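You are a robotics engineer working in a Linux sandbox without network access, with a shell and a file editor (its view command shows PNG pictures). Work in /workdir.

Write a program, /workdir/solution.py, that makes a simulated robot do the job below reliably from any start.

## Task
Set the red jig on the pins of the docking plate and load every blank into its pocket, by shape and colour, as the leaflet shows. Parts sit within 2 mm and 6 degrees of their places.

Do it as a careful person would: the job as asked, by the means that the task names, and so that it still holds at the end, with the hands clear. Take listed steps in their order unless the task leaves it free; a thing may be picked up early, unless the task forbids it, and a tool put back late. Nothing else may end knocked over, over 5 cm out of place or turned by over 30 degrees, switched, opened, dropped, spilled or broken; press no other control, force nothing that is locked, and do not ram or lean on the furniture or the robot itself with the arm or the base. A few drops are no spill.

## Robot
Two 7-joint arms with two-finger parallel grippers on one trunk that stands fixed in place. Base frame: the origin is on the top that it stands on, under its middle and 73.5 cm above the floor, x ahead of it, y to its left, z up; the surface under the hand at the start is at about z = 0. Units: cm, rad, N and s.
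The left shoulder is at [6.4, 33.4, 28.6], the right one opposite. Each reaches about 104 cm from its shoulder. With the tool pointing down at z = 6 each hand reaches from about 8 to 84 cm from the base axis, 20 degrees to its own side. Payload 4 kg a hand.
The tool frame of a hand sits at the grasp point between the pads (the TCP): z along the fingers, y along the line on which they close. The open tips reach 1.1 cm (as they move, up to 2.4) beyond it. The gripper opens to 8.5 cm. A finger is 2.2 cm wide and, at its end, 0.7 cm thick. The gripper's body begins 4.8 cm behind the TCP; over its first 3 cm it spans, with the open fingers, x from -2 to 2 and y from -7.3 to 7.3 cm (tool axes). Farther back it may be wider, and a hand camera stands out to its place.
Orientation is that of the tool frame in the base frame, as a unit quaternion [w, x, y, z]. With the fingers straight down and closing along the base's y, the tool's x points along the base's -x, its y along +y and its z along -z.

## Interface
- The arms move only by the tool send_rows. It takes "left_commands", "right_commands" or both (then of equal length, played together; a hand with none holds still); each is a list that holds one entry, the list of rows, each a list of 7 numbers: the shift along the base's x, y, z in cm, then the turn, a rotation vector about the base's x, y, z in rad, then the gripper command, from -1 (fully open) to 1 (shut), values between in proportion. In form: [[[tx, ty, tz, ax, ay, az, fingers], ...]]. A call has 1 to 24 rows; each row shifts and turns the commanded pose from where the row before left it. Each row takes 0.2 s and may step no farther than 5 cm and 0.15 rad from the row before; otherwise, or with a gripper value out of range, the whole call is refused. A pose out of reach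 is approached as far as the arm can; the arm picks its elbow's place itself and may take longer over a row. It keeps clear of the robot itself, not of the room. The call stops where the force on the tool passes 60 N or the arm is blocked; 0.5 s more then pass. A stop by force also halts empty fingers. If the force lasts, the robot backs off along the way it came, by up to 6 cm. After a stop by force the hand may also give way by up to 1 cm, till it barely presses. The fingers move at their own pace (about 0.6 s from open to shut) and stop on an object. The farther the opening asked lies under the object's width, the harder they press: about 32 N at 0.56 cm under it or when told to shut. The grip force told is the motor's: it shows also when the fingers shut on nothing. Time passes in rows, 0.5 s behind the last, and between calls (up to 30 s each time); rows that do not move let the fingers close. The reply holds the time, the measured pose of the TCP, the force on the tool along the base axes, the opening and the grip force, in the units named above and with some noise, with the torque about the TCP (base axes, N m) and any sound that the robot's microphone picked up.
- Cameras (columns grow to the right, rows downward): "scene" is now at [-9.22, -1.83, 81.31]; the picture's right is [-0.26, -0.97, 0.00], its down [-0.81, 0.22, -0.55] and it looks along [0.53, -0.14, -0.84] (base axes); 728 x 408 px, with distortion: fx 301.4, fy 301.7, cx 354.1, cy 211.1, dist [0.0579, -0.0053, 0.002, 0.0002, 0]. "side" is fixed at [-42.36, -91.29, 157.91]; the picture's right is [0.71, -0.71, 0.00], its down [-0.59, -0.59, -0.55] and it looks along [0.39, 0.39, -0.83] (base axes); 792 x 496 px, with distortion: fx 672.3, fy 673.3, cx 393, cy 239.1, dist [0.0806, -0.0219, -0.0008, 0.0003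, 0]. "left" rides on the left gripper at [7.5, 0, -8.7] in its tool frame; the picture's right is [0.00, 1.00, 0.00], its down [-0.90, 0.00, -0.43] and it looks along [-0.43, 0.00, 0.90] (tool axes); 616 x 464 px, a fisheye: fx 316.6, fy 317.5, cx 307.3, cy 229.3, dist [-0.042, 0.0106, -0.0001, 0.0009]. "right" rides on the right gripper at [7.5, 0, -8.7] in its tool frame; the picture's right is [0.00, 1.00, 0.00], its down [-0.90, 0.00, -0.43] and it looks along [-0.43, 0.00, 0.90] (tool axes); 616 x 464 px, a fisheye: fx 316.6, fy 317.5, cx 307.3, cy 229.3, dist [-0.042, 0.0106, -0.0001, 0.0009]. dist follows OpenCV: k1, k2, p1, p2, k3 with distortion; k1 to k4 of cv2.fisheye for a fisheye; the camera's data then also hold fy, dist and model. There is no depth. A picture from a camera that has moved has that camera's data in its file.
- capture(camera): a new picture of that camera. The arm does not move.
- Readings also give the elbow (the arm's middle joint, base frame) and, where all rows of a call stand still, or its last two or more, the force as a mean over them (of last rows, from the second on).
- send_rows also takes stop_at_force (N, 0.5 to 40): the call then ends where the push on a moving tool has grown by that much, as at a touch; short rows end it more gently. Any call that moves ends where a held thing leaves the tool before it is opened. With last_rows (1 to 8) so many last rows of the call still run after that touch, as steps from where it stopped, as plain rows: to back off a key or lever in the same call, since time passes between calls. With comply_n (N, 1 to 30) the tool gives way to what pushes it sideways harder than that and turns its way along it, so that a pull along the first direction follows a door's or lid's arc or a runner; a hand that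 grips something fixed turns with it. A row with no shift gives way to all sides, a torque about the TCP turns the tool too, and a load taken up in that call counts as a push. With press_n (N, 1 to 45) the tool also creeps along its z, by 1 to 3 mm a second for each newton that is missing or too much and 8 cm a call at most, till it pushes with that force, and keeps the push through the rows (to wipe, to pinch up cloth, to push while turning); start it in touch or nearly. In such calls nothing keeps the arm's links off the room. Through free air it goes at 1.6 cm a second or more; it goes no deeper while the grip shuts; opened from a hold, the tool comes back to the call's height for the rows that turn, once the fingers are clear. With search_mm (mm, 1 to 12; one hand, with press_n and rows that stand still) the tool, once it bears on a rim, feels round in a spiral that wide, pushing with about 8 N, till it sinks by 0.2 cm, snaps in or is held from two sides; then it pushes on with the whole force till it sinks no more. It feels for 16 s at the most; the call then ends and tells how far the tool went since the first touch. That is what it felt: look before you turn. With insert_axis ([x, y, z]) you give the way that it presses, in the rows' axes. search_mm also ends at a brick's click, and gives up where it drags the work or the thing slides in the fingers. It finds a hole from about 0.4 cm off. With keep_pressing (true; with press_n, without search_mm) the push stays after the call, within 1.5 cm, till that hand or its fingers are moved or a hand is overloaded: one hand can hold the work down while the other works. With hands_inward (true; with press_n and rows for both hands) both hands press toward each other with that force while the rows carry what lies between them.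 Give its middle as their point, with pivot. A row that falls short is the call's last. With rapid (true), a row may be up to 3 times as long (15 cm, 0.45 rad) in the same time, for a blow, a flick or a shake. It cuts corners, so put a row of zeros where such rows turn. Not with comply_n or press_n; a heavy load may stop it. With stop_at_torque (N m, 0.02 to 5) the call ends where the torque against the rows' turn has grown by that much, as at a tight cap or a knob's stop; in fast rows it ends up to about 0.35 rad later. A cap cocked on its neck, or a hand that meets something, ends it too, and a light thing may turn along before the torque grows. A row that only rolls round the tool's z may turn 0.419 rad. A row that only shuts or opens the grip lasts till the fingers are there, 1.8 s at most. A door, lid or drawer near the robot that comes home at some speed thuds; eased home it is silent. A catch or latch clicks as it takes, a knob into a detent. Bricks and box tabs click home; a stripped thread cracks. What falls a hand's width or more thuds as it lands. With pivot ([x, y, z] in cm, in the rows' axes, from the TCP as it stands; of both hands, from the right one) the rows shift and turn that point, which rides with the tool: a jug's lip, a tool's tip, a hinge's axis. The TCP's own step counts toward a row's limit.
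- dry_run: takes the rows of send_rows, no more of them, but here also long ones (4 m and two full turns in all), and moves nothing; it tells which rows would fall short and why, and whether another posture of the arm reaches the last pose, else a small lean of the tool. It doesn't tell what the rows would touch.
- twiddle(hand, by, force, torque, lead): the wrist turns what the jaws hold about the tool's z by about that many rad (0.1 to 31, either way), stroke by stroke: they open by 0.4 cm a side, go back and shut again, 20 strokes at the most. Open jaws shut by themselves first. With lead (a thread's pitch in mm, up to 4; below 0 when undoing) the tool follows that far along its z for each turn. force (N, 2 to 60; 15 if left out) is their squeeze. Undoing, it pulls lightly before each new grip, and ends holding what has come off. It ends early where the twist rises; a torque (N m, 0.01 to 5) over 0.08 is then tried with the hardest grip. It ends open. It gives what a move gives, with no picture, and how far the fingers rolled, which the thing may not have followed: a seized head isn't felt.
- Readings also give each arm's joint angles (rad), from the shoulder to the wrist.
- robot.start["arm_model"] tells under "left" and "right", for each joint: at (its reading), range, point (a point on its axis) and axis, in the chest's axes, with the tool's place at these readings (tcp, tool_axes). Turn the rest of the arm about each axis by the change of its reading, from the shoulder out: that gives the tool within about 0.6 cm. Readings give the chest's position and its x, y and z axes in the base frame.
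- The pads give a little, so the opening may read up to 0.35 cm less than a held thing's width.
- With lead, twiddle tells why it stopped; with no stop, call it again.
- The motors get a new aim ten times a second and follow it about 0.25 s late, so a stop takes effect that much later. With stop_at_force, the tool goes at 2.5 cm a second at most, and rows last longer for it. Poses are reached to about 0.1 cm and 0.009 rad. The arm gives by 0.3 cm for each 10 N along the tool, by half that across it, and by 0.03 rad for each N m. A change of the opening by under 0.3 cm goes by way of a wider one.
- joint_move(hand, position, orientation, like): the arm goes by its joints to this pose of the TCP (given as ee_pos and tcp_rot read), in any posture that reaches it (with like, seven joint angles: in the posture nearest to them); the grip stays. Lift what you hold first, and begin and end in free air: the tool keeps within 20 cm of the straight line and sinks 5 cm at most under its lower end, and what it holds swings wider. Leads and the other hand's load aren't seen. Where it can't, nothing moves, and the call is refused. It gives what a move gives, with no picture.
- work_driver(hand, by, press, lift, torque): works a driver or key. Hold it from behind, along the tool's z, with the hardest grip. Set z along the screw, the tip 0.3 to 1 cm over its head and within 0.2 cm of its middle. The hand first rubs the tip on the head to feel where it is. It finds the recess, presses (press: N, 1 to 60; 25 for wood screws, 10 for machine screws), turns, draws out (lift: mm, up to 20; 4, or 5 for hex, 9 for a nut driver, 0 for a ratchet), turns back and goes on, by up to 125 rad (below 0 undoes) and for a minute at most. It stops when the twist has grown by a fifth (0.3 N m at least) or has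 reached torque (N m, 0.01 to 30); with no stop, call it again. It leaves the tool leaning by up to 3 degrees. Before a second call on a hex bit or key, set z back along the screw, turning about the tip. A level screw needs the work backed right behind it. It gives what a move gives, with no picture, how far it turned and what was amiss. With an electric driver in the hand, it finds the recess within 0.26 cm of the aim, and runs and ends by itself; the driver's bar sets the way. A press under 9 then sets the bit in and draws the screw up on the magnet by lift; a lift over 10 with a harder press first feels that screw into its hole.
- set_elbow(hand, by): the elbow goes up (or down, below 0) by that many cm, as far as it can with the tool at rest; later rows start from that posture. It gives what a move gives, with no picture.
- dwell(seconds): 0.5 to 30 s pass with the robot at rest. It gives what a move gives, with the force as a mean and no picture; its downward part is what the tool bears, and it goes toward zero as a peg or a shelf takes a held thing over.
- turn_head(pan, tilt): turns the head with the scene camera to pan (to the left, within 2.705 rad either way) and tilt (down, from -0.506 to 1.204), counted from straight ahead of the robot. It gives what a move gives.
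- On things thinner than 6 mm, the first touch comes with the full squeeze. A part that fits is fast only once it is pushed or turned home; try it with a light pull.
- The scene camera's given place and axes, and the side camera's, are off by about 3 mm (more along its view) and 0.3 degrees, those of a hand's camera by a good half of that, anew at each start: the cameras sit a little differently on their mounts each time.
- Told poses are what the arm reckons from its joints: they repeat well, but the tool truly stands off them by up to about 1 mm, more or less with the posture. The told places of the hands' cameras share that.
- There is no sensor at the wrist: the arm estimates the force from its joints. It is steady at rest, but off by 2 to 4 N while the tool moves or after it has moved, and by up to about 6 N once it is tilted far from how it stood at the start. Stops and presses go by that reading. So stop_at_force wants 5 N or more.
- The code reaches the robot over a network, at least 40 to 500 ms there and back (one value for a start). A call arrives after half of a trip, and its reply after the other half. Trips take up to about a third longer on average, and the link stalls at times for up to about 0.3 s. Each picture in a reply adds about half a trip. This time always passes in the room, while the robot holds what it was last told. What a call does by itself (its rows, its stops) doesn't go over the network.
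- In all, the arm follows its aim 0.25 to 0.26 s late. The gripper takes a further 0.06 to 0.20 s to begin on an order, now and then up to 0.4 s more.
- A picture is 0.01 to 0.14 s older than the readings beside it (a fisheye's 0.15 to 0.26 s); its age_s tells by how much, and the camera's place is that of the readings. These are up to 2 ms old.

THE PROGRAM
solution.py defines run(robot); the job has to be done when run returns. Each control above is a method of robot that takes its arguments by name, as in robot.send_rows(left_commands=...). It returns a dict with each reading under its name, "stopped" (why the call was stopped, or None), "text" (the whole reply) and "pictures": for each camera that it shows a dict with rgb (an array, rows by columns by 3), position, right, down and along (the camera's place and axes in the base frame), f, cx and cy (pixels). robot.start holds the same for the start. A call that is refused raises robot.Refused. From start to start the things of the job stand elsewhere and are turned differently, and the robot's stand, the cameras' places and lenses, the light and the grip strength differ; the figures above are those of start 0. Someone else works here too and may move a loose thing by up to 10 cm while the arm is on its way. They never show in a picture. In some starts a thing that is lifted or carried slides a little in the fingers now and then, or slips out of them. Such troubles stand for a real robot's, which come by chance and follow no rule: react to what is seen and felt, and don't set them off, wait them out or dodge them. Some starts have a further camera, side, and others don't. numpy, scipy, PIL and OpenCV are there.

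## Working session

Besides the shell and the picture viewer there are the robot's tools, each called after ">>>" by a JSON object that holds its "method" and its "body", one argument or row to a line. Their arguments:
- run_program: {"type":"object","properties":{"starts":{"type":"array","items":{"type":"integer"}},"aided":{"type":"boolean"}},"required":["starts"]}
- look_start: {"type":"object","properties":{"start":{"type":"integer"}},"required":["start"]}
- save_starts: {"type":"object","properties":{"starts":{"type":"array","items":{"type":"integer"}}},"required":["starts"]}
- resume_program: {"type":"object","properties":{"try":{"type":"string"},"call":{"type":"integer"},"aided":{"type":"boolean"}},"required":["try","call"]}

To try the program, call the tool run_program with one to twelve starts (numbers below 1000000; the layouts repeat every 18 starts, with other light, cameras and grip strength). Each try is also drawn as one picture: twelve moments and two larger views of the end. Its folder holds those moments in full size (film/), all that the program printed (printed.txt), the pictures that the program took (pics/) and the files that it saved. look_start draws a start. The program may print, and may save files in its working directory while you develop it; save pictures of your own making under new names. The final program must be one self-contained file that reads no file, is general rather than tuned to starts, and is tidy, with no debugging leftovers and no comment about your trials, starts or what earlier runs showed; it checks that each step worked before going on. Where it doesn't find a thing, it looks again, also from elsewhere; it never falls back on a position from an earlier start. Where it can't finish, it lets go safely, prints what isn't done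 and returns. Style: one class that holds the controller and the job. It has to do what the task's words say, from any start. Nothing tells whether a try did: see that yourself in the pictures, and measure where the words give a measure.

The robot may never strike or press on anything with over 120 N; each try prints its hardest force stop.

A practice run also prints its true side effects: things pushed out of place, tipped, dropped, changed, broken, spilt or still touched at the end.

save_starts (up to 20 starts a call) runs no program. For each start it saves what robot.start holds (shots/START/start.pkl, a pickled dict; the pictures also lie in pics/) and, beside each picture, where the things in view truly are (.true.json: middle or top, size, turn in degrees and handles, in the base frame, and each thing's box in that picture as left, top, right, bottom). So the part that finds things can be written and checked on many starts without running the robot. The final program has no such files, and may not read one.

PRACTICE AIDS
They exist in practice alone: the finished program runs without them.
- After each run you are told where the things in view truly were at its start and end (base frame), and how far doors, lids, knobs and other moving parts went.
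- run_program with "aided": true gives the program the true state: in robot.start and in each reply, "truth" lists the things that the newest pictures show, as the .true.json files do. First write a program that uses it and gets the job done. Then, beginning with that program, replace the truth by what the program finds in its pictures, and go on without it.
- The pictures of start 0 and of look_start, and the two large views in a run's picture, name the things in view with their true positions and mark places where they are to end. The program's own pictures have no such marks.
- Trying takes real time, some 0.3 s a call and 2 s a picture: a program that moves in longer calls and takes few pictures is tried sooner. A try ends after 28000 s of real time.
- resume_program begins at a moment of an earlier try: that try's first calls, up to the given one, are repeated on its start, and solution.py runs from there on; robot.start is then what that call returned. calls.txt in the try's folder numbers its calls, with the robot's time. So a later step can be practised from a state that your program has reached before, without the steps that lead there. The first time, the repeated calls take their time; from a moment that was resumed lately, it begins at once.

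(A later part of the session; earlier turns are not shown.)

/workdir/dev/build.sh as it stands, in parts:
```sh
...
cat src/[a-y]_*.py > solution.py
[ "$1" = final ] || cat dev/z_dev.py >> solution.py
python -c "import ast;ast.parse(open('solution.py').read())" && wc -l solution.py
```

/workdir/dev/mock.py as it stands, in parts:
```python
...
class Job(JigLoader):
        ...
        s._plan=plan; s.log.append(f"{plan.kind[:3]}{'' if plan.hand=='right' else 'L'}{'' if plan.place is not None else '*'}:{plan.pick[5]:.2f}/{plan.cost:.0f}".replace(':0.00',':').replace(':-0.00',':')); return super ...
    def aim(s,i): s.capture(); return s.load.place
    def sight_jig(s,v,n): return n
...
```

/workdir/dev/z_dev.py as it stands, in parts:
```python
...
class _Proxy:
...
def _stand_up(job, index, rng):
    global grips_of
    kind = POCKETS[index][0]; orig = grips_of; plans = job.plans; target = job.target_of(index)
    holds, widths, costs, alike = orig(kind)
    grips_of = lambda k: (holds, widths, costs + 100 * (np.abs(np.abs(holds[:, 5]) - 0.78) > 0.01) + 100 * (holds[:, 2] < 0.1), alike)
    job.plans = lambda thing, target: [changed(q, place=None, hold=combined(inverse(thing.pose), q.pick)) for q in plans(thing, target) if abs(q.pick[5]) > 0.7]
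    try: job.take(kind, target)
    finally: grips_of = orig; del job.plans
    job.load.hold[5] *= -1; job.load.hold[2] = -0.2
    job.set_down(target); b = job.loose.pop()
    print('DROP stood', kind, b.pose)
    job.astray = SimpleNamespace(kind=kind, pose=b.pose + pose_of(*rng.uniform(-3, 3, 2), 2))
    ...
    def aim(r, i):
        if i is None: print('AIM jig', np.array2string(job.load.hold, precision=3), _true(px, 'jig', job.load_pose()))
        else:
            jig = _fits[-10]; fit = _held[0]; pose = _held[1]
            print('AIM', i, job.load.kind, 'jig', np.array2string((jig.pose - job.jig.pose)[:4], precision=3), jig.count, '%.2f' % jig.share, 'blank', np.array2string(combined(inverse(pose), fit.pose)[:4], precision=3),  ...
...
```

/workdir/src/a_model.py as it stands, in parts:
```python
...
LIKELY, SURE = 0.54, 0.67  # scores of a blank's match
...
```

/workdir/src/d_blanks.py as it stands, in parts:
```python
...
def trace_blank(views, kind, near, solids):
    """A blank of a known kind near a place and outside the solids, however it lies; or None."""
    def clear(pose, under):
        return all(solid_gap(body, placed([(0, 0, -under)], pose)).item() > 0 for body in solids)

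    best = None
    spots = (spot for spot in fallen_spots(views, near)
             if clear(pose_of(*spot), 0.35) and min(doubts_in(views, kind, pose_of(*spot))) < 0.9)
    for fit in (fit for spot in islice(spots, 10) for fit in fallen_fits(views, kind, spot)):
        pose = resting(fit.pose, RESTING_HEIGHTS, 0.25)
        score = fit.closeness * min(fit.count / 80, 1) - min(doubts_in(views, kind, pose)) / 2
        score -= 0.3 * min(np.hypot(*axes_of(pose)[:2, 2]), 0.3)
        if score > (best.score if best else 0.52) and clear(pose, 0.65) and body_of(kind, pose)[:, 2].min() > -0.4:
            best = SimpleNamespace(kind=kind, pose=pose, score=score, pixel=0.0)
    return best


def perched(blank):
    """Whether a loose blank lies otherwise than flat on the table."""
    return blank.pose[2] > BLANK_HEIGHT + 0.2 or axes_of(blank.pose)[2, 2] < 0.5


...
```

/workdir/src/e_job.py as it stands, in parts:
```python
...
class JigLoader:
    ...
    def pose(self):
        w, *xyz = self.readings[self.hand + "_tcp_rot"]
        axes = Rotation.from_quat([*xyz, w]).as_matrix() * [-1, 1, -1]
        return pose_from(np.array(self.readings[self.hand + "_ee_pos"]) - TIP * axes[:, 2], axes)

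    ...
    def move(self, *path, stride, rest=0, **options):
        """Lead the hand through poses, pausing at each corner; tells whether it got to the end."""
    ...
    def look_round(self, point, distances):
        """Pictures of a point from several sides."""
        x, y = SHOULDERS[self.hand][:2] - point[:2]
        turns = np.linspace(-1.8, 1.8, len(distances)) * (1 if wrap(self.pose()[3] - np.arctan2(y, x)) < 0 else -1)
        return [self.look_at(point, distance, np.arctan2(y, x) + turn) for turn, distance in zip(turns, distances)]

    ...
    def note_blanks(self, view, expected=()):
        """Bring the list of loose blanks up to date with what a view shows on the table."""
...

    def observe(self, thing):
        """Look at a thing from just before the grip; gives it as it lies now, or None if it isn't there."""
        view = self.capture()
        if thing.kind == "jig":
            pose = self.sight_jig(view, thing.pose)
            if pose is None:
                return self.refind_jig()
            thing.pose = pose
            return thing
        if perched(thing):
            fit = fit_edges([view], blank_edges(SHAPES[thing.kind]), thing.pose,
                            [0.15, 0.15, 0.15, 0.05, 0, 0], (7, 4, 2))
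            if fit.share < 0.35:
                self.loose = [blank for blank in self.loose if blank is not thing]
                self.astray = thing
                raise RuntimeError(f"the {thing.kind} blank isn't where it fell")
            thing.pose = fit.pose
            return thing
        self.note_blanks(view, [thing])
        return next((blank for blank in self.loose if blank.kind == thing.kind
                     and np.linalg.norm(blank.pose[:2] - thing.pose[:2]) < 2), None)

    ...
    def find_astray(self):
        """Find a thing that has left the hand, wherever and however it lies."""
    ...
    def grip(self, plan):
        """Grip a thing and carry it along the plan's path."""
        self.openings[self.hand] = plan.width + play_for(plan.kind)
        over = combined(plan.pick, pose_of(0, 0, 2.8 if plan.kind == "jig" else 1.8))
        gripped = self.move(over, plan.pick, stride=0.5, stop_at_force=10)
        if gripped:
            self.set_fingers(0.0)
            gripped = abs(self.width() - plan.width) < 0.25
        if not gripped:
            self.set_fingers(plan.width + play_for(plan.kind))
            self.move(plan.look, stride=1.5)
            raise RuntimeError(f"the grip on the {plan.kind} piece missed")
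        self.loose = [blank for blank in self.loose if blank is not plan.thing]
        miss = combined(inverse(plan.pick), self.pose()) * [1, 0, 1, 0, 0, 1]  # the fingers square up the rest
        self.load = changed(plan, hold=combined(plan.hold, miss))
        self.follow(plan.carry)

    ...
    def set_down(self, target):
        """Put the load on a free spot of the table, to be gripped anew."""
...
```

>>> {"method": "run_program", "body": {
  "starts": [11,13,15],
  "aided": true
}}

```text
start 11: the program ran to its end; ended at 1720 s after 1141 calls; force stops 0; side effects: jig blank is still touched; jig tray is still touched; picture: runs/014_start11/film.png
truly, at the start (base frame, cm): red jig middle [32.1, 46.6, 1.7], turned 94.0 degrees; white name blank middle [26.1, -27.9, 0.7], turned 46.0 degrees; white name blank middle [29.3, -8.3, 0.7], turned -145.0 degrees; white name blank middle [53.0, -15.7, 0.7], turned 157.0 degrees; white name blank middle [42.5, -20.5, 0.7], turned -107.0 degrees; blue hexagon blank middle [41.3, -6.6, 0.7], turned -93.0 degrees; yellow hexagon blank middle [27.5, -38.6, 0.7], turned 116.0 degrees; yellow hexagon blank middle [23.7, -13.8, 0.7], turned -98.0 degrees; blue hexagon blank middle [34.7, -28.1, 0.7], turned -19.0 degrees; gold round blank middle [29.7, -17.5, 0.7], turned 159.0 degrees; black round blank middle [6.3, -16.8, 0.7], turned 84.0 degrees; gold round blank middle [14.6, 3.6, 0.7], turned 118.0 degrees; black round blank middle [15.4, -23.2, 0.7], turned 97.0 degrees; beech shield blank middle [43.2, -14.7, 0.7], turned -78.0 degrees; beech shield blank middle [19.3, -40.3, 0.7], turned -147.0 degrees; beech shield blank middle [35.4, -9.0, 0.7], turned -24.0 degrees
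truly, at the end (base frame, cm): red jig middle [31.0, 11.0, 2.5], turned -90.0 degrees; white name blank middle [38.1, -20.7, 1.3], turned 96.0 degrees; white name blank middle [40.1, -17.6, 1.3], turned -108.0 degrees; white name blank middle [39.2, 2.3, 1.9], turned 90.0 degrees; white name blank middle [39.2, 8.1, 1.9], turned 90.0 degrees; blue hexagon blank middle [34.6, 2.3, 1.9], turned -90.0 degrees; yellow hexagon blank middle [34.6, 8.1, 1.9], turned -90.0 degrees; yellow hexagon blank middle [34.5, 13.9, 1.9], turned -30.0 degrees; blue hexagon blank middle [34.5, 19.7, 1.9], turned 30.0 degrees; gold round blank middle [27.4, 19.7, 1.9], turned -111.0 degrees; black round blank middle [27.4, 13.9, 1.9], turned 24.0 degrees; gold round blank middle [13.2, 6.0, 1.4], turned 45.0 degrees; black round blank middle [27.4, 2.3, 1.9], turned 158.0 degrees; beech shield blank middle [22.8, 19.7, 1.9], turned 91.0 degrees; beech shield blank middle [19.3, -40.3, 0.7], turned -147.0 degrees; beech shield blank middle [30.0, -6.1, 0.7], turned -31.0 degrees
-22.84   1.4    0.     0.     0.  ]
DROP stand failed no gold piece that a hand can take was found
Giving this up for now: no gold piece that a hand can take was found.
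DROP stood beech [ 38.67 -20.96   1.4    4.81   0.     0.  ]
Traceback (most recent call last):
  File "solution.py", line 1461, in run
    self.bring(index)
    ~~~~~~~~~~^^^^^^^
  File "solution.py", line 1591, in bring2
    stood.add(index); return bring(index)
                             ~~~~~^^^^^^^
  File "solution.py", line 1418, in bring
    self.put(index)
    ~~~~~~~~^^^^^^^
  File "solution.py", line 1380, in put
    return self.release()
           ~~~~~~~~~~~~^^
  File "solution.py", line 1308, in release
    self.set_fingers(load.width + RELEASE_PLAY)
    ~~~~~~~~~~~~~~~~^^^^^^^^^^^^^^^^^^^^^^^^^^^
  File "solution.py", line 826, in set_fingers
    self.send(self.rest(2))
    ~~~~~~~~~^^^^^^^^^^^^^^
  File "solution.py", line 789, in send
    self.readings = self.robot.send_rows(**{self.hand + "_commands": [rows[first:first + 24]]}, **options)
                    ~~~~~~~~~~~~~~~~~~~~^^^^^^^^^^^^^^^^^^^^^^^^^^^^^^^^^^^^^^^^^^^^^^^^^^^^^^^^^^^^^^^^^^
  File "solution.py", line 1503, in call
    if _tm.time() - s.t0 > _LIMIT: raise SystemExit('out of real time')
                                   ^^^^^^^^^^^^^^^^^^^^^^^^^^^^^^^^^^^^
SystemExit: out of real time

During handling of the above exception, another exception occurred:

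Traceback (most recent call last):
  File "solution.py", line 1593, in run
    try: job.run()
         ~~~~~~~^^
  File "solution.py", line 1469, in run
    self.finish()
    ~~~~~~~~~~~^^
  File "solution.py", line 1445, in finish
    self.park()
    ~~~~~~~~~^^
  File "solution.py", line 1008, in park
    if in_the_way and not self.travel(self.views_of(self.hand, spot, 20, self.pose()[3])):
                          ~~~~~~~~~~~^^^^^^^^^^^^^^^^^^^^^^^^^^^^^^^^^^^^^^^^^^^^^^^^^^^^
  File "solution.py", line 974, in travel
    if self.in_reach(path):
       ~~~~~~~~~~~~~^^^^^^
  File "solution.py", line 831, in in_reach
    return "fall short" not in self.robot.dry_run(**{self.hand + "_commands": [rows]})["text"]
                               ~~~~~~~~~~~~~~~~~~^^^^^^^^^^^^^^^^^^^^^^^^^^^^^^^^^^^^^
  File "solution.py", line 1503, in call
    if _tm.time() - s.t0 > _LIMIT: raise SystemExit('out of real time')
                                   ^^^^^^^^^^^^^^^^^^^^^^^^^^^^^^^^^^^^
SystemExit: out of real time

REAL 2445 s, calls 1122, cpu 222, mem 230 MB

start 13: the program ran to its end; ended at 2429 s after 1118 calls; force stops 0; side effects: none; picture: runs/014_start13/film.png
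truly, at the start (base frame, cm): red jig middle [28.9, 37.8, 1.7], turned 13.0 degrees; white name blank middle [39.3, -41.7, 0.7], turned 99.0 degrees; white name blank middle [21.3, -11.9, 0.7], turned -16.0 degrees; white name blank middle [51.9, -21.8, 0.7], turned -80.0 degrees; white name blank middle [45.7, -21.3, 0.7], turned -87.0 degrees; blue hexagon blank middle [48.3, -9.5, 0.7], turned 39.0 degrees; yellow hexagon blank middle [41.1, -33.6, 0.7], turned 120.0 degrees; yellow hexagon blank middle [31.4, -22.4, 0.7], turned 2.0 degrees; blue hexagon blank middle [49.9, -30.2, 0.7], turned -81.0 degrees; gold round blank middle [25.6, -24.4, 0.7], turned -70.0 degrees; black round blank middle [6.1, -19.4, 0.7], turned -64.0 degrees; gold round blank middle [31.1, -13.3, 0.7], turned -86.0 degrees; black round blank middle [31.0, -31.6, 0.7], turned -113.0 degrees; beech shield blank middle [36.2, -12.1, 0.7], turned -70.0 degrees; beech shield blank middle [22.5, -40.3, 0.7], turned 39.0 degrees; beech shield blank middle [41.8, -14.5, 0.7], turned 45.0 degrees
truly, at the end (base frame, cm): red jig middle [36.0, 6.0, 2.5], turned -90.0 degrees; white name blank middle [44.2, 8.9, 1.9], turned -90.0 degrees; white name blank middle [44.2, 3.1, 1.9], turned 90.0 degrees; white name blank middle [38.9, -20.5, 0.7], turned 94.0 degrees; white name blank middle [44.3, 14.7, 1.9], turned -90.0 degrees; blue hexagon blank middle [39.6, -2.7, 1.9], turned 150.0 degrees; yellow hexagon blank middle [39.6, 8.9, 1.9], turned 90.0 degrees; yellow hexagon blank middle [39.6, 3.1, 1.9], turned -30.0 degrees; blue hexagon blank middle [39.7, 14.7, 1.9], turned -30.0 degrees; gold round blank middle [32.4, 14.7, 1.9], turned -40.0 degrees; black round blank middle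 [12.1, -11.0, 1.4], turned -90.0 degrees; gold round blank middle [32.4, 3.1, 1.9], turned 6.0 degrees; black round blank middle [32.4, 8.9, 1.9], turned -83.0 degrees; beech shield blank middle [32.9, -14.5, 1.3], turned 30.0 degrees; beech shield blank middle [27.8, 8.7, 1.9], turned -90.0 degrees; beech shield blank middle [27.8, 14.8, 1.9], turned 90.0 degrees
.91 -14.61   1.4    0.78   0.     0.  ]
DROP stood gold [ 38.97 -20.65   1.4    1.64   0.     0.  ]
Giving this up for now: no black piece that a hand can take was found.
DROP stood beech [ 22.59 -40.29   1.4    0.68   0.     0.  ]
Traceback (most recent call last):
  File "solution.py", line 1461, in run
    self.bring(index)
    ~~~~~~~~~~^^^^^^^
  File "solution.py", line 1591, in bring2
    stood.add(index); return bring(index)
                             ~~~~~^^^^^^^
  File "solution.py", line 1416, in bring
    self.take(kind, self.target_of(index))
    ~~~~~~~~~^^^^^^^^^^^^^^^^^^^^^^^^^^^^^
  File "solution.py", line 1267, in take
    seen, surveys = self.survey(), surveys + 1
                    ~~~~~~~~~~~^^
  File "solution.py", line 1181, in survey
    if self.travel(goals):
       ~~~~~~~~~~~^^^^^^^
  File "solution.py", line 974, in travel
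    if self.in_reach(path):
       ~~~~~~~~~~~~~^^^^^^
  File "solution.py", line 831, in in_reach
    return "fall short" not in self.robot.dry_run(**{self.hand + "_commands": [rows]})["text"]
                               ~~~~~~~~~~~~~~~~~~^^^^^^^^^^^^^^^^^^^^^^^^^^^^^^^^^^^^^
  File "solution.py", line 1503, in call
    if _tm.time() - s.t0 > _LIMIT: raise SystemExit('out of real time')
                                   ^^^^^^^^^^^^^^^^^^^^^^^^^^^^^^^^^^^^
SystemExit: out of real time

During handling of the above exception, another exception occurred:

Traceback (most recent call last):
  File "solution.py", line 1593, in run
    try: job.run()
         ~~~~~~~^^
  File "solution.py", line 1469, in run
    self.finish()
    ~~~~~~~~~~~^^
  File "solution.py", line 1445, in finish
    self.park()
    ~~~~~~~~~^^
  File "solution.py", line 1008, in park
    if in_the_way and not self.travel(self.views_of(self.hand, spot, 20, self.pose()[3])):
                          ~~~~~~~~~~~^^^^^^^^^^^^^^^^^^^^^^^^^^^^^^^^^^^^^^^^^^^^^^^^^^^^
  File "solution.py", line 974, in travel
    if self.in_reach(path):
       ~~~~~~~~~~~~~^^^^^^
  File "solution.py", line 831, in in_reach
    return "fall short" not in self.robot.dry_run(**{self.hand + "_commands": [rows]})["text"]
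                               ~~~~~~~~~~~~~~~~~~^^^^^^^^^^^^^^^^^^^^^^^^^^^^^^^^^^^^^
  File "solution.py", line 1503, in call
    if _tm.time() - s.t0 > _LIMIT: raise SystemExit('out of real time')
                                   ^^^^^^^^^^^^^^^^^^^^^^^^^^^^^^^^^^^^
SystemExit: out of real time

REAL 2402 s, calls 1114, cpu 252, mem 231 MB

start 15: the program ran to its end; ended at 2269 s after 1178 calls; force stops 0; side effects: none; picture: runs/014_start15/film.png
truly, at the start (base frame, cm): red jig middle [31.9, 26.7, 1.7], turned -77.0 degrees; white name blank middle [38.1, -58.1, 0.7], turned 95.0 degrees; white name blank middle [19.2, -20.8, 0.7], turned -10.0 degrees; white name blank middle [53.0, -39.0, 0.7], turned -11.0 degrees; white name blank middle [34.0, -44.0, 0.7], turned -5.0 degrees; blue hexagon blank middle [44.6, -33.6, 0.7], turned 86.0 degrees; yellow hexagon blank middle [29.5, -54.1, 0.7], turned -50.0 degrees; yellow hexagon blank middle [23.5, -44.6, 0.7], turned -172.0 degrees; blue hexagon blank middle [50.2, -46.7, 0.7], turned 21.0 degrees; gold round blank middle [22.5, -37.2, 0.7], turned 76.0 degrees; black round blank middle [6.5, -49.4, 0.7], turned 104.0 degrees; gold round blank middle [29.5, -30.1, 0.7], turned -66.0 degrees; black round blank middle [31.8, -37.8, 0.7], turned -92.0 degrees; beech shield blank middle [45.2, -40.1, 0.7], turned -121.0 degrees; beech shield blank middle [29.1, -59.9, 0.7], turned -74.0 degrees; beech shield blank middle [37.5, -37.0, 0.7], turned -69.0 degrees
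truly, at the end (base frame, cm): red jig middle [36.0, -14.0, 2.5], turned -90.0 degrees; white name blank middle [39.0, -58.2, 1.9], turned 4.0 degrees; white name blank middle [44.2, -16.9, 1.9], turned 90.0 degrees; white name blank middle [44.2, -5.3, 1.9], turned -90.0 degrees; white name blank middle [44.2, -11.2, 1.9], turned -90.0 degrees; blue hexagon blank middle [39.6, -5.3, 1.9], turned 150.0 degrees; yellow hexagon blank middle [39.6, -11.2, 1.9], turned -90.0 degrees; yellow hexagon blank middle [39.6, -16.9, 1.9], turned 31.0 degrees; blue hexagon blank middle [45.5, -29.9, 1.4], turned 66.0 degrees; gold round blank middle [32.4, -16.9, 1.9], turned 77.0 degrees; black round blank middle [32.4, -22.7, 1.9], turned -166.0 degrees; gold round blank middle [32.4, -5.3, 1.9], turned 8.0 degrees; black round blank middle [32.4, -11.1, 1.9], turned -23.0 degrees; beech shield blank middle [27.8, -11.2, 1.9], turned -89.0 degrees; beech shield blank middle [27.8, -5.3, 1.9], turned 90.0 degrees; beech shield blank middle [27.8, -17.1, 1.9], turned -90.0 degrees
30.06   1.4    0.     0.     0.  ]
Giving this up for now: no white piece that a hand can take was found.
DROP blue 9 20
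Trying again: the blue piece slipped out of the fingers.
DROP stand failed no blue piece that a hand can take was found
Giving this up for now: no blue piece that a hand can take was found.
Trying again: the grip on the gold piece missed.
DROP gold 9 13
Trying again: the gold piece slipped out of the fingers.
DROP stood black [ 46.25 -30.11   1.35   5.87  -1.57   1.57]
Giving this up for now: no white piece that a hand can take was found.
Giving this up for now: no blue piece that a hand can take was found.
Not done: pocket 4 lacks its white blank; pocket 8 lacks its blue blank.
Traceback (most recent call last):
  File "solution.py", line 1593, in run
    try: job.run()
         ~~~~~~~^^
  File "solution.py", line 1461, in run
    self.bring(index)
    ~~~~~~~~~~^^^^^^^
  File "solution.py", line 1591, in bring2
    stood.add(index); return bring(index)
                             ~~~~~^^^^^^^
  File "solution.py", line 1416, in bring
    self.take(kind, self.target_of(index))
    ~~~~~~~~~^^^^^^^^^^^^^^^^^^^^^^^^^^^^^
  File "solution.py", line 1267, in take
    seen, surveys = self.survey(), surveys + 1
                    ~~~~~~~~~~~^^
  File "solution.py", line 1180, in survey
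    self.use(hand)
    ~~~~~~~~^^^^^^
  File "solution.py", line 1014, in use
    self.park()
    ~~~~~~~~~^^
  File "solution.py", line 1008, in park
    if in_the_way and not self.travel(self.views_of(self.hand, spot, 20, self.pose()[3])):
                          ~~~~~~~~~~~^^^^^^^^^^^^^^^^^^^^^^^^^^^^^^^^^^^^^^^^^^^^^^^^^^^^
  File "solution.py", line 975, in travel
    self.follow(path)
    ~~~~~~~~~~~^^^^^^
  File "solution.py", line 818, in follow
    if not self.move(*path, stride=stride, rest=2):
           ~~~~~~~~~^^^^^^^^^^^^^^^^^^^^^^^^^^^^^^
  File "solution.py", line 810, in move
    arrived = self.send(rows + self.rest(rest), **options)
  File "solution.py", line 789, in send
    self.readings = self.robot.send_rows(**{self.hand + "_commands": [rows[first:first + 24]]}, **options)
                    ~~~~~~~~~~~~~~~~~~~~^^^^^^^^^^^^^^^^^^^^^^^^^^^^^^^^^^^^^^^^^^^^^^^^^^^^^^^^^^^^^^^^^^
  File "solution.py", line 1503, in call
    if _tm.time() - s.t0 > _LIMIT: raise SystemExit('out of real time')
                                   ^^^^^^^^^^^^^^^^^^^^^^^^^^^^^^^^^^^^
SystemExit: out of real time

REAL 2403 s, calls 1178, cpu 252, mem 219 MB
```

```bash
cd /workdir; for s in 11 13 15; do echo == $s; grep -E "^(DROP|Trying|Giving|ASTRAY|The |PLAN|LOWER)" runs/014_start$s/log.txt | sed 's/np.float64//g; s/array//g' | grep -v "PLAN None" | grep -v jig | cut -c1-190 | head -26; done
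```

```text
== 11
LOWER 0.07 [-0.05 -0.06]
PLAN ('white', 'right', 3.7, 3.8, ([29.85, -8.59,  1.61,  2.18,  0.  ,  0.78]), None, 'TRUE-est [-0.13 -0.33 -0.  ] yaw 0.4 tilt 0')
PLAN ('white', 'right', 0.4, 3.8, ([29.84, -8.76,  1.61,  2.17,  0.  ,  0.78]), None, 'TRUE-est [-0.11 -0.16  0.  ] yaw 0.6 tilt 0')
LOWER 0.04 [-0.03  0.03]
DROP stood white [  6.52 -16.46   1.4    0.     0.     0.  ]
DROP reversed
ASTRAY [('white', ([ -0.39, -30.31,   3.3 ,   8.94,  -3.14,   1.57]), 0.53, 'TRUE-est [25.88  2.74 -2.6 ] yaw -106.0 tilt 0')] [31.09 11.32  1.8   4.71  0.    0.  ]
PLAN ('white', 'right', 12.6, 2.6, ([ -0.46, -30.28,   2.55,  -0.49,  -0.  ,  -0.79]), None, 'TRUE-est [25.88  2.74 -2.6 ] yaw -106.0 tilt 0')
PLAN ('white', 'right', 10.7, 2.6, ([ -0.53, -30.28,   2.45,  -0.49,  -0.  ,  -0.79]), None, 'TRUE-est [25.95  2.75 -2.5 ] yaw -105.7 tilt 0')
Trying again: the grip on the white piece missed.
PLAN ('white', 'right', 10.7, 2.6, ([ -0.53, -30.28,   2.45,  -0.49,  -0.  ,  -0.79]), None, 'TRUE-est [25.95  2.75 -2.5 ] yaw -105.7 tilt 0')
Trying again: the grip on the white piece missed.
PLAN ('white', 'right', 10.7, 2.6, ([ -0.53, -30.28,   2.45,  -0.49,  -0.  ,  -0.79]), None, 'TRUE-est [25.95  2.75 -2.5 ] yaw -105.7 tilt 0')
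Trying again: the grip on the white piece missed.
PLAN ('white', 'right', 10.7, 2.6, ([ -0.53, -30.28,   2.45,  -0.49,  -0.  ,  -0.79]), None, 'TRUE-est [25.95  2.75 -2.5 ] yaw -105.7 tilt 0')
Trying again: the grip on the white piece missed.
PLAN ('white', 'right', 10.7, 2.6, ([ -0.53, -30.28,   2.45,  -0.49,  -0.  ,  -0.79]), None, 'TRUE-est [25.95  2.75 -2.5 ] yaw -105.7 tilt 0')
Trying again: the grip on the white piece missed.
PLAN ('white', 'right', 10.7, 2.6, ([ -0.53, -30.28,   2.45,  -0.49,  -0.  ,  -0.79]), None, 'TRUE-est [25.95  2.75 -2.5 ] yaw -105.7 tilt 0')
Trying again: the grip on the white piece missed.
PLAN ('white', 'right', 10.7, 2.6, ([ -0.53, -30.28,   2.45,  -0.49,  -0.  ,  -0.79]), None, 'TRUE-est [25.95  2.75 -2.5 ] yaw -105.7 tilt 0')
Trying again: the grip on the white piece missed.
PLAN ('white', 'right', 10.7, 2.6, ([ -0.53, -30.28,   2.45,  -0.49,  -0.  ,  -0.79]), None, 'TRUE-est [25.95  2.75 -2.5 ] yaw -105.7 tilt 0')
Trying again: the grip on the white piece missed.
PLAN ('white', 'right', -0.6, 2.6, ([ -0.75, -30.17,   2.45,  -0.49,  -0.  ,  -0.79]), None, 'TRUE-est [25.95  2.75 -2.5 ] yaw -105.7 tilt 0')
DROP stand failed the grip on the white piece missed
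== 13
ASTRAY [] [34.9  10.41  2.8   4.97 -0.    0.09]
LOWER -0.01 [-0.01  0.07]
PLAN ('white', 'right', 1.2, 2.6, ([ 51.74, -21.19,   1.72,  -1.4 ,   0.  ,   0.78]), None, 'TRUE-est [ 0.04  0.13 -0.  ] yaw 0.3 tilt 0')
PLAN ('white', 'right', -2.1, 2.6, ([ 51.71, -21.13,   1.72,  -1.38,   0.  ,   0.78]), None, 'TRUE-est [ 0.05  0.06 -0.  ] yaw -0.8 tilt 0')
LOWER 0.53 [ 0.04 -0.03]
DROP stood white [  6.28 -19.3    1.4    0.     0.     0.  ]
ASTRAY [] [36.08  5.91  1.8   4.71  0.    0.  ]
PLAN ('white', 'right', 0.6, 2.6, ([ 45.67, -21.38,   0.7 ,  -1.51,   0.  ,   0.  ]), ([44.31, 14.58,  1.9 , -1.57,  0.  ,  0.  ]), 'TRUE-est [0.03 0.08 0.  ] yaw -0.6 tilt 0')
PLAN ('white', 'right', -2.3, 2.6, ([ 45.72, -21.4 ,   0.7 ,  -1.51,   0.  ,   0.  ]), ([44.31, 14.58,  1.9 , -1.57,  0.  ,  0.  ]), 'TRUE-est [-0.02  0.1   0.  ] yaw -0.3 tilt 0')
LOWER 0.48 [-0.02  0.05]
PLAN ('white', 'left', 8.4, 2.6, ([ 39.34, -42.59,   1.72,   1.71,   0.  ,   0.78]), None, 'TRUE-est [0.06 0.15 0.  ] yaw 0.9 tilt 0')
PLAN ('white', 'left', 3.9, 2.6, ([ 39.39, -42.53,   1.72,   1.71,   0.  ,   0.78]), None, 'TRUE-est [0.01 0.09 0.  ] yaw 1.1 tilt 0')
LOWER 0.49 [ 0.01 -0.07]
DROP stood white [ 49.85 -30.28   1.4    0.72   0.     0.  ]
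DROP reversed
ASTRAY [('white', ([ 39.5 , -39.87,   3.6 ,   8.7 ,  -3.15,   1.54]), 0.72, 'TRUE-est [-0.92 -0.97 -1.72] yaw 94.4 tilt 90')] [36.08  5.91  1.8   4.71  0.    0.  ]
PLAN ('white', 'left', 12.1, 2.6, ([ 39.47, -39.84,   2.84,  -0.72,   0.  ,  -0.82]), ([44.29,  9.53,  2.67, -1.57,  0.  ,  0.78]), 'TRUE-est [-0.92 -0.97 -1.72] yaw 94.4 tilt 90')
Trying again: the white blank isn't where it fell.
ASTRAY [('white', ([ 39.69, -41.72,   1.89,   5.66,   0.  ,   1.57]), 0.68, 'TRUE-est [-0.02  0.01  0.01] yaw -91.5 tilt 90')] [36.08  5.91  1.8   4.71  0.    0.  ]
PLAN ('white', 'right', 12.7, 2.6, ([ 39.75, -41.76,   1.14,   2.52,  -0.  ,  -0.79]), None, 'TRUE-est [-0.02  0.01  0.01] yaw -91.5 tilt 90')
PLAN ('white', 'right', 9.7, 2.6, ([ 39.72, -41.71,   1.15,   2.51,  -0.  ,  -0.79]), None, 'TRUE-est [ 0.   -0.05  0.01] yaw -90.9 tilt 90')
LOWER 0.49 [0.02 0.04]
ASTRAY [('white', ([ 47.92, -23.15,  -0.12,  -1.42,  -0.  ,   3.14]), (0.89), 'TRUE-est [-0.02  0.05  0.12] yaw -179.6 tilt 180')] [36.08  5.91  1.8   4.71  0.    0.  ]
PLAN ('white', 'right', 20.8, 2.6, ([ 47.85, -22.65,   1.04,   1.72,   0.  ,  -0.78]), None, 'TRUE-est [-0.02  0.05  0.12] yaw -179.6 tilt 180')
PLAN ('white', 'right', 19.2, 2.6, ([ 47.88, -22.52,   1.12,   1.71,   0.  ,  -0.78]), None, 'TRUE-est [-0.05 -0.08  0.03] yaw -179.2 tilt 180')
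LOWER 0.65 [0.04 0.03]
== 15
LOWER 0.03 [0.01 0.01]
PLAN ('white', 'right', 3.9, 2.6, ([ 38.29, -57.21,   1.72,  -1.47,   0.  ,   0.78]), None, 'TRUE-est [-0.26 -0.14  0.  ] yaw -0.7 tilt 0')
PLAN ('white', 'right', 0.6, 2.6, ([ 38.18, -57.21,   1.72,  -1.5 ,   0.  ,   0.78]), None, 'TRUE-est [-0.13 -0.14  0.  ] yaw 0.9 tilt 0')
LOWER 0.34 [-0. -0.]
DROP stood white [ 29.66 -30.06   1.4    0.     0.     0.  ]
ASTRAY [] [ 36.08 -13.97   1.8    4.72   0.     0.  ]
PLAN ('white', 'right', 1.2, 2.6, ([ 53.03, -38.86,   0.7 ,   2.96,   0.  ,   0.  ]), ([44.24, -5.24,  1.9 ,  1.57,  0.  ,  0.  ]), 'TRUE-est [-0.03 -0.14 -0.  ] yaw -0.6 tilt 0')
PLAN ('white', 'right', -1.9, 2.6, ([ 53.12, -38.95,   0.7 ,   2.95,   0.  ,   0.  ]), ([44.24, -5.24,  1.9 ,  1.57,  0.  ,  0.  ]), 'TRUE-est [-0.12 -0.05  0.  ] yaw -0.1 tilt 0')
LOWER 0.02 [0.03 0.06]
PLAN ('white', 'right', 1.5, 2.6, ([ 34.2 , -43.96,   0.7 ,   3.06,   0.  ,   0.  ]), ([ 44.27, -11.04,   1.9 ,   1.57,   0.  ,   0.  ]), 'TRUE-est [-0.2  -0.04 -0.  ] yaw -0.1 tilt 0')
PLAN ('white', 'right', -1.8, 2.6, ([ 34.16, -43.97,   0.7 ,   3.06,   0.  ,   0.  ]), ([ 44.27, -11.04,   1.9 ,   1.57,   0.  ,   0.  ]), 'TRUE-est [-0.16 -0.03  0.  ] yaw -0.3 tilt 0')
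LOWER -0.02 [ 0.03 -0.03]
PLAN ('white', 'right', 5.3, 2.6, ([ 18.71, -20.87,   1.07,   2.98,   0.  ,  -0.35]), ([ 44.29, -17.32,   2.27,  -1.57,  -0.  ,  -0.35]), 'TRUE-est [0.01 0.15 0.  ] yaw -0.7 tilt 0')
PLAN ('white', 'right', 2.1, 2.6, ([ 18.78, -20.69,   1.07,   2.99,   0.  ,  -0.35]), ([ 44.29, -17.32,   2.27,  -1.57,  -0.  ,  -0.35]), 'TRUE-est [-0.06 -0.03  0.  ] yaw -1.0 tilt 0')
LOWER -0.04 [0.01 0.03]
ASTRAY [] [ 36.08 -13.97   1.8    4.72   0.     0.  ]
Giving this up for now: no white piece that a hand can take was found.
PLAN ('blue', 'right', 0.4, 2.8, ([ 50.28, -46.63,   0.68,   2.47,   0.  ,   0.  ]), ([39.64, -5.26,  1.88,  2.62,  0.  ,  0.  ]), 'TRUE-est [-0.08 -0.07  0.  ] yaw -0.7 tilt 0')
PLAN ('blue', 'right', -2.2, 2.8, ([ 50.25, -46.65,   0.68,   2.46,   0.  ,   0.  ]), ([39.64, -5.26,  1.88,  2.62,  0.  ,  0.  ]), 'TRUE-est [-0.05 -0.05 -0.  ] yaw 0.2 tilt 0')
DROP blue 9 20
Trying again: the blue piece slipped out of the fingers.
ASTRAY [('blue', ([ 46.25, -30.11,   1.35,   5.87,  -1.57,   1.57]), 0.57, 'TRUE-est [-0.11 -0.07  0.05] yaw 29.6 tilt 90')] [ 36.08 -13.97   1.8    4.72   0.     0.  ]
PLAN ('blue', 'right', 0.2, 2.8, ([ 44.69, -33.56,   0.68,  -1.64,   0.  ,   0.  ]), ([39.64, -5.26,  1.88, -0.52,  0.  ,  0.  ]), 'TRUE-est [ 0.01 -0.24  0.  ] yaw -1.0 tilt 0')
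PLAN ('blue', 'right', -2.4, 2.8, ([ 44.74, -33.73,   0.68,  -1.64,   0.  ,   0.  ]), ([39.64, -5.26,  1.88, -0.52,  0.  ,  0.  ]), 'TRUE-est [-0.04 -0.07  0.  ] yaw -1.3 tilt 0')
LOWER -0.02 [-0.07  0.06]
PLAN ('yellow', 'right', 0.6, 2.8, ([ 29.59, -54.09,   0.68,  -1.92,   0.  ,   0.  ]), ([ 39.67, -11.06,   1.88,  -2.61,   0.  ,   0.  ]), 'TRUE-est [-0.09 -0.01  0.  ] yaw -0.2 tilt 0')
```

```bash
cd /workdir; grep -E "^(DROP|Trying|Giving|ASTRAY|The |PLAN|LOWER|SEAT|AIM)" runs/014_start13/log.txt | sed 's/np.float64//g; s/array//g' | grep -v "PLAN None" | grep -v "'jig'" | cut -c1-190 | sed -n 28,50p
python - <<'E'
import sys; sys.path.insert(0,'dev'); from sub import sub
sub('dev/z_dev.py',("job.set_down(target); b = job.loose.pop()","job.set_down(target); b = job.astray"))
sub('dev/mock.py',("    def aim(s,i):","    def find_astray(s): s.look_round(s.astray.pose[:3],(10,10,10)); s.note_blanks(s.pose()); s.astray=None\n    def aim(s,i):"))
sub('src/e_job.py',
('''                self.loose = [blank for blank in self.loose if blank is not thing]
                self.astray = thing
                raise''','''                self.strike_off(thing)
                raise'''),
('''    def observe(self, thing):''','''    def strike_off(self, blank):
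        """Give up the pose of a fallen blank; if it was seen for sure, it has to be traced anew."""
        self.loose = [other for other in self.loose if other is not blank]
        self.astray = blank if blank.score >= SURE else None

    def observe(self, thing):'''),
('''            self.move(plan.look, stride=1.5)
''','''            self.move(plan.look, stride=1.5)
            if plan.kind != "jig" and perched(plan.thing):
                self.strike_off(plan.thing)
'''))
sub('src/d_blanks.py',('else 0.52)','else LIKELY)'))
E
(python dev/mock.py 0 0 0 1 2 3 4 5 6 7 8 > dev/a.out 2>&1 &); python dev/mock.py 0 0 9 10 11 12 13 14 15 16 17 > dev/b.out 2>&1; sleep 10; grep -h == dev/a.out dev/b.out | cut -c1-250
```

```text
ASTRAY [('white', ([ 47.92, -23.15,  -0.12,  -1.42,  -0.  ,   3.14]), (0.89), 'TRUE-est [-0.02  0.05  0.12] yaw -179.6 tilt 180')] [36.08  5.91  1.8   4.71  0.    0.  ]
PLAN ('white', 'right', 20.8, 2.6, ([ 47.85, -22.65,   1.04,   1.72,   0.  ,  -0.78]), None, 'TRUE-est [-0.02  0.05  0.12] yaw -179.6 tilt 180')
PLAN ('white', 'right', 19.2, 2.6, ([ 47.88, -22.52,   1.12,   1.71,   0.  ,  -0.78]), None, 'TRUE-est [-0.05 -0.08  0.03] yaw -179.2 tilt 180')
LOWER 0.65 [0.04 0.03]
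PLAN ('white', 'right', 11.3, 2.6, ([ 48.2 , -24.79,   1.1 ,   1.72,  -0.  ,  -0.79]), None, 'TRUE-est [-0.19  0.93 -1.15] yaw -179.5 tilt 180')
PLAN ('white', 'right', 9.7, 2.6, ([ 48.16, -24.67,   1.13,   1.72,  -0.  ,  -0.79]), None, 'TRUE-est [-0.05 -0.19  0.02] yaw -90.3 tilt 90')
LOWER 0.36 [0.09 0.03]
ASTRAY [] [36.08  5.91  1.8   4.71  0.    0.  ]
Trying again: the right hand can't get a view of [ 48. -23.   2.].
ASTRAY [] [36.08  5.91  1.8   4.71  0.    0.  ]
Trying again: the right hand can't get a view of [ 48. -23.   2.].
ASTRAY [('white', ([ 48.01, -23.16,   1.4 ,   4.85,   0.  ,   0.  ]), (0.93), 'TRUE-est [-0.01  0.06 -0.  ] yaw -0.0 tilt 0')] [36.08  5.91  1.8   4.71  0.    0.  ]
PLAN ('white', 'right', 1.0, 2.6, ([ 48.01, -23.16,   0.7 ,   1.71,   0.  ,   0.  ]), ([44.29,  8.78,  1.9 ,  1.57,  0.  ,  0.  ]), 'TRUE-est [-0.01  0.06 -0.  ] yaw -0.0 tilt 0')
PLAN ('white', 'right', -2.3, 2.6, ([ 47.99, -23.23,   0.7 ,   1.71,   0.  ,   0.  ]), ([44.29,  8.78,  1.9 ,  1.57,  0.  ,  0.  ]), 'TRUE-est [0.01 0.13 0.  ] yaw -0.1 tilt 0')
DROP white 8 15
Trying again: the white piece slipped out of the fingers.
SEAT 1 white False 0.80 106 [ 0.07  0.01 -0.07  0.01  0.04 -0.01] TRUE-est [0.01 5.92 0.  ] yaw 0.2 tilt 0
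SEAT 2 white False 0.84 109 [-0.03 -0.04 -0.38  0.   -0.02  0.04] TRUE-est [ 1.43 -7.38  0.6 ] yaw -176.8 tilt 0
SEAT 3 white False 0.63 76 [-0.01 -0.03 -0.22 -0.02 -0.03 -0.08] TRUE-est [ 1.45 -1.58  0.6 ] yaw -176.8 tilt 0
ASTRAY [('white', ([45.73, -4.47,  3.2 ,  4.76,  0.  ,  0.  ]), (0.88), 'TRUE-est [-0.03  0.07  0.  ] yaw 0.0 tilt 0')] [36.08  5.91  1.8   4.71  0.    0.  ]
PLAN ('white', 'right', 0.9, 2.6, ([45.73, -4.47,  2.5 ,  1.62,  0.  ,  0.  ]), ([44.29,  8.78,  1.9 ,  1.57,  0.  ,  0.  ]), 'TRUE-est [-0.03  0.07  0.  ] yaw 0.0 tilt 0')
PLAN ('white', 'right', -2.4, 2.6, ([45.76, -4.52,  2.54,  1.62,  0.  ,  0.  ]), ([44.29,  8.78,  1.9 ,  1.57,  0.  ,  0.  ]), 'TRUE-est [-0.06  0.12 -0.04] yaw 0.3 tilt 0')
AIM 1 white jig [-0.026  0.046  0.03   0.002] 324 0.93 blank [-0.046  0.002  0.011  0.002] 58 0.87 TRUE-est [ 0.03  0.11 -0.01] yaw 0.3 tilt 0
== 0 seed 0 seated 15 cpu 26 sim 363 calls 186 caps 61 surveys 2 jigL:/-1 whi:/-2 whi:-0.17/-0 whi:-0.52/10 whi:/-2 blu:/-2 yel:/-2 yel:-0.52/5 blu:/-2 gol:/-2 bla:/-2 gol:-0.17/-1 bla:-0.35/3 bee:/-2 bee:-0.17/-1 bee:-0.17/1
== 1 seed 0 seated 15 cpu 25 sim 331 calls 175 caps 60 surveys 1 jigL:/-0 whi:/-2 whi:/-2 whi:/-2 whi:/-2 blu:/-2 yel:/-2 yel:-0.17/-1 blu:/-1 gol:/-2 bla:/-2 gol:/-2 bla:-0.17/-1 bee:/-2 bee:/-2 bee:-0.17/1
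== 2 seed 0 seated 15 cpu 25 sim 376 calls 200 caps 64 surveys 1 jigL:-0.17/0 whi:/-2 whi:/-2 whi:/-2 whi:/-1 blu:/-2 yel:/-2 yel:-0.35/1 blu:/-1 gol:/-2 bla:/-2 gol:/-2 bla:-0.17/0 bee:/-2 bee:-0.17/-1 bee*:-0.78/13 bee:-0.35/1
== 3 seed 0 seated 15 cpu 29 sim 363 calls 194 caps 64 surveys 1 jigL:/-1 whi:/-2 whi:/-2 whi:/-2 whi:/-0 blu:/-2 yel:/-2 yel:-0.17/-0 blu:/-2 gol:/-2 bla:-0.17/0 gol:/-1 bla:-0.35/1 bee:/-1 bee:/-2 bee*:-0.78/15 bee:-0.35/0
== 4 seed 0 seated 15 cpu 26 sim 355 calls 183 caps 60 surveys 1 jigL:/-0 whi:/-1 whi:/-1 whi:/-1 whi:/-0 blu:/-2 yel:/-2 yel:/-2 blu:/-2 gol:/-2 bla:/-2 gol:/-2 bla:/-1 bee:-0.17/-1 bee:-0.35/2 bee:-0.52/5
== 5 seed 0 seated 15 cpu 23 sim 358 calls 183 caps 60 surveys 1 jigL:/-0 whi:/-2 whi:/-2 whi:/-2 whi:/-2 blu:/-2 yel:/-0 yel:-0.17/-1 blu:/-2 gol:/-2 bla:/-1 gol:/-1 bla:-0.35/1 bee:/-2 bee:/-2 bee:-0.52/6
== 6 seed 0 seated 15 cpu 23 sim 338 calls 177 caps 60 surveys 1 jigL:/-2 whi:/-2 whi:/-1 whi:/-2 whi:/-2 blu:/-2 yel:/-2 yel:/-1 blu:/-2 gol:/-2 bla:-0.17/-0 gol:-0.17/0 bla:-0.35/3 bee:-0.17/-1 bee:/-1 bee:-0.35/1
== 7 seed 0 seated 15 cpu 26 sim 354 calls 182 caps 60 surveys 1 jigL:/-2 whi:/-2 whi:/-2 whi:/-1 whi:/2 blu:/-2 yel:/-2 yel:/-1 blu:/-2 gol:/-2 bla:/-1 gol:/-1 bla:-0.35/2 bee:/-2 bee:-0.35/-1 bee:-0.17/-1
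== 8 seed 0 seated 15 cpu 22 sim 349 calls 182 caps 61 surveys 2 jigL:/-2 whi:/-2 whi:/-2 whi:/-2 whi:/-2 blu:/-2 yel:/-2 yel:-0.35/1 blu:/-2 gol:/-2 bla:/-2 gol:/-1 bla:-0.17/0 bee:/-2 bee:/-2 bee:-0.78/19
== 9 seed 0 seated 15 cpu 27 sim 415 calls 209 caps 64 surveys 1 jigL:/-2 whi:/-2 whi:/-2 whi:/-2 whi*:-0.52/13 whi:-0.35/1 blu:/-2 yel:-0.17/1 yel:/-1 blu:-0.17/-2 gol:-0.17/-1 bla:-0.17/0 golL:0.78/9 bla:-0.35/-0 bee:-0.17/-0 bee:-0.35/-0 beeL:0.52
== 10 seed 0 seated 15 cpu 25 sim 347 calls 182 caps 60 surveys 1 jigL:/-2 whi:/-2 whi:/-2 whi:/-2 whi:/-1 blu:/-2 yel:/-1 yel:-0.35/1 blu:/-2 gol:/-2 bla:/-1 gol:-0.17/-1 bla:-0.35/2 bee:0.17/-1 bee:/-2 beeL:0.35/4
== 11 seed 0 seated 15 cpu 23 sim 348 calls 180 caps 60 surveys 1 jigL:/-1 whi:/-2 whi:/-2 whi:-0.17/1 whi:0.35/3 blu:/-2 yel:/-1 yel:-0.17/-0 blu:/-2 gol:/-2 bla:-0.35/2 gol:/-2 bla:-0.52/4 bee:/-2 bee:/-2 bee:-0.52/3
== 12 seed 0 seated 15 cpu 26 sim 375 calls 189 caps 60 surveys 1 jigL:-0.17/-0 whi:/-2 whi:/-2 whi:/-1 whi:-0.17/-0 blu:/-2 yel:-0.35/1 yel:-0.35/1 blu:/-2 gol:/-2 bla:-0.35/1 gol:/-2 blaL:/3 bee:/-2 bee:-0.17/-0 bee:-0.52/6
== 13 seed 0 seated 15 cpu 26 sim 340 calls 176 caps 60 surveys 1 jigL:-0.17/-0 whi:/-2 whi:/-2 whi:/-2 whi:/-1 blu:/-2 yel:/-2 yel:/-2 blu:/-2 gol:/-2 bla:-0.17/-1 gol:-0.17/0 bla:-0.35/3 bee:/-2 bee:/-2 bee:-0.52/5
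== 14 seed 0 seated 15 cpu 23 sim 351 calls 179 caps 60 surveys 1 jigL:/-2 whi:/-2 whi:/-2 whi:/-1 whi:-0.35/1 blu:/-2 yel:/-2 yel:/-2 blu:/-2 gol:/-2 bla:-0.35/1 gol:/-1 bla:-0.52/6 bee:/-2 bee:/-2 bee:-0.35/-1
== 15 seed 0 seated 15 cpu 20 sim 336 calls 179 caps 61 surveys 2 jigL:/-1 whi:/-2 whi:/-2 whi:/-2 whi:-0.35/2 blu:/-2 yel:/-2 yel:-0.35/0 blu:/-2 gol:-0.17/1 bla:/-1 gol:-0.35/1 bla:-0.35/2 bee:/-2 bee:/-2 bee:-0.17/-2
== 16 seed 0 seated 15 cpu 26 sim 344 calls 178 caps 60 surveys 1 jigL:/-0 whi:/-2 whi:/-2 whi:/-2 whi:-0.35/6 blu:/-2 yel:/-1 yel:-0.17/-1 blu:/-1 gol:/-2 bla:/-2 gol:/-2 bla:-0.17/1 bee:0.17/-2 bee:/-1 bee:-0.35/-1
== 17 seed 0 seated 15 cpu 26 sim 358 calls 184 caps 60 surveys 1 jigL:-0.17/-0 whi:/-2 whi:/-2 whi:/-2 whi:/-1 blu:/-2 yel:/-2 yel:-0.35/1 blu:/-2 gol:/-2 bla:-0.35/2 gol:/-2 blaL:-0.35/7 bee:-0.17/-1 bee:/-2 bee:/-2
```

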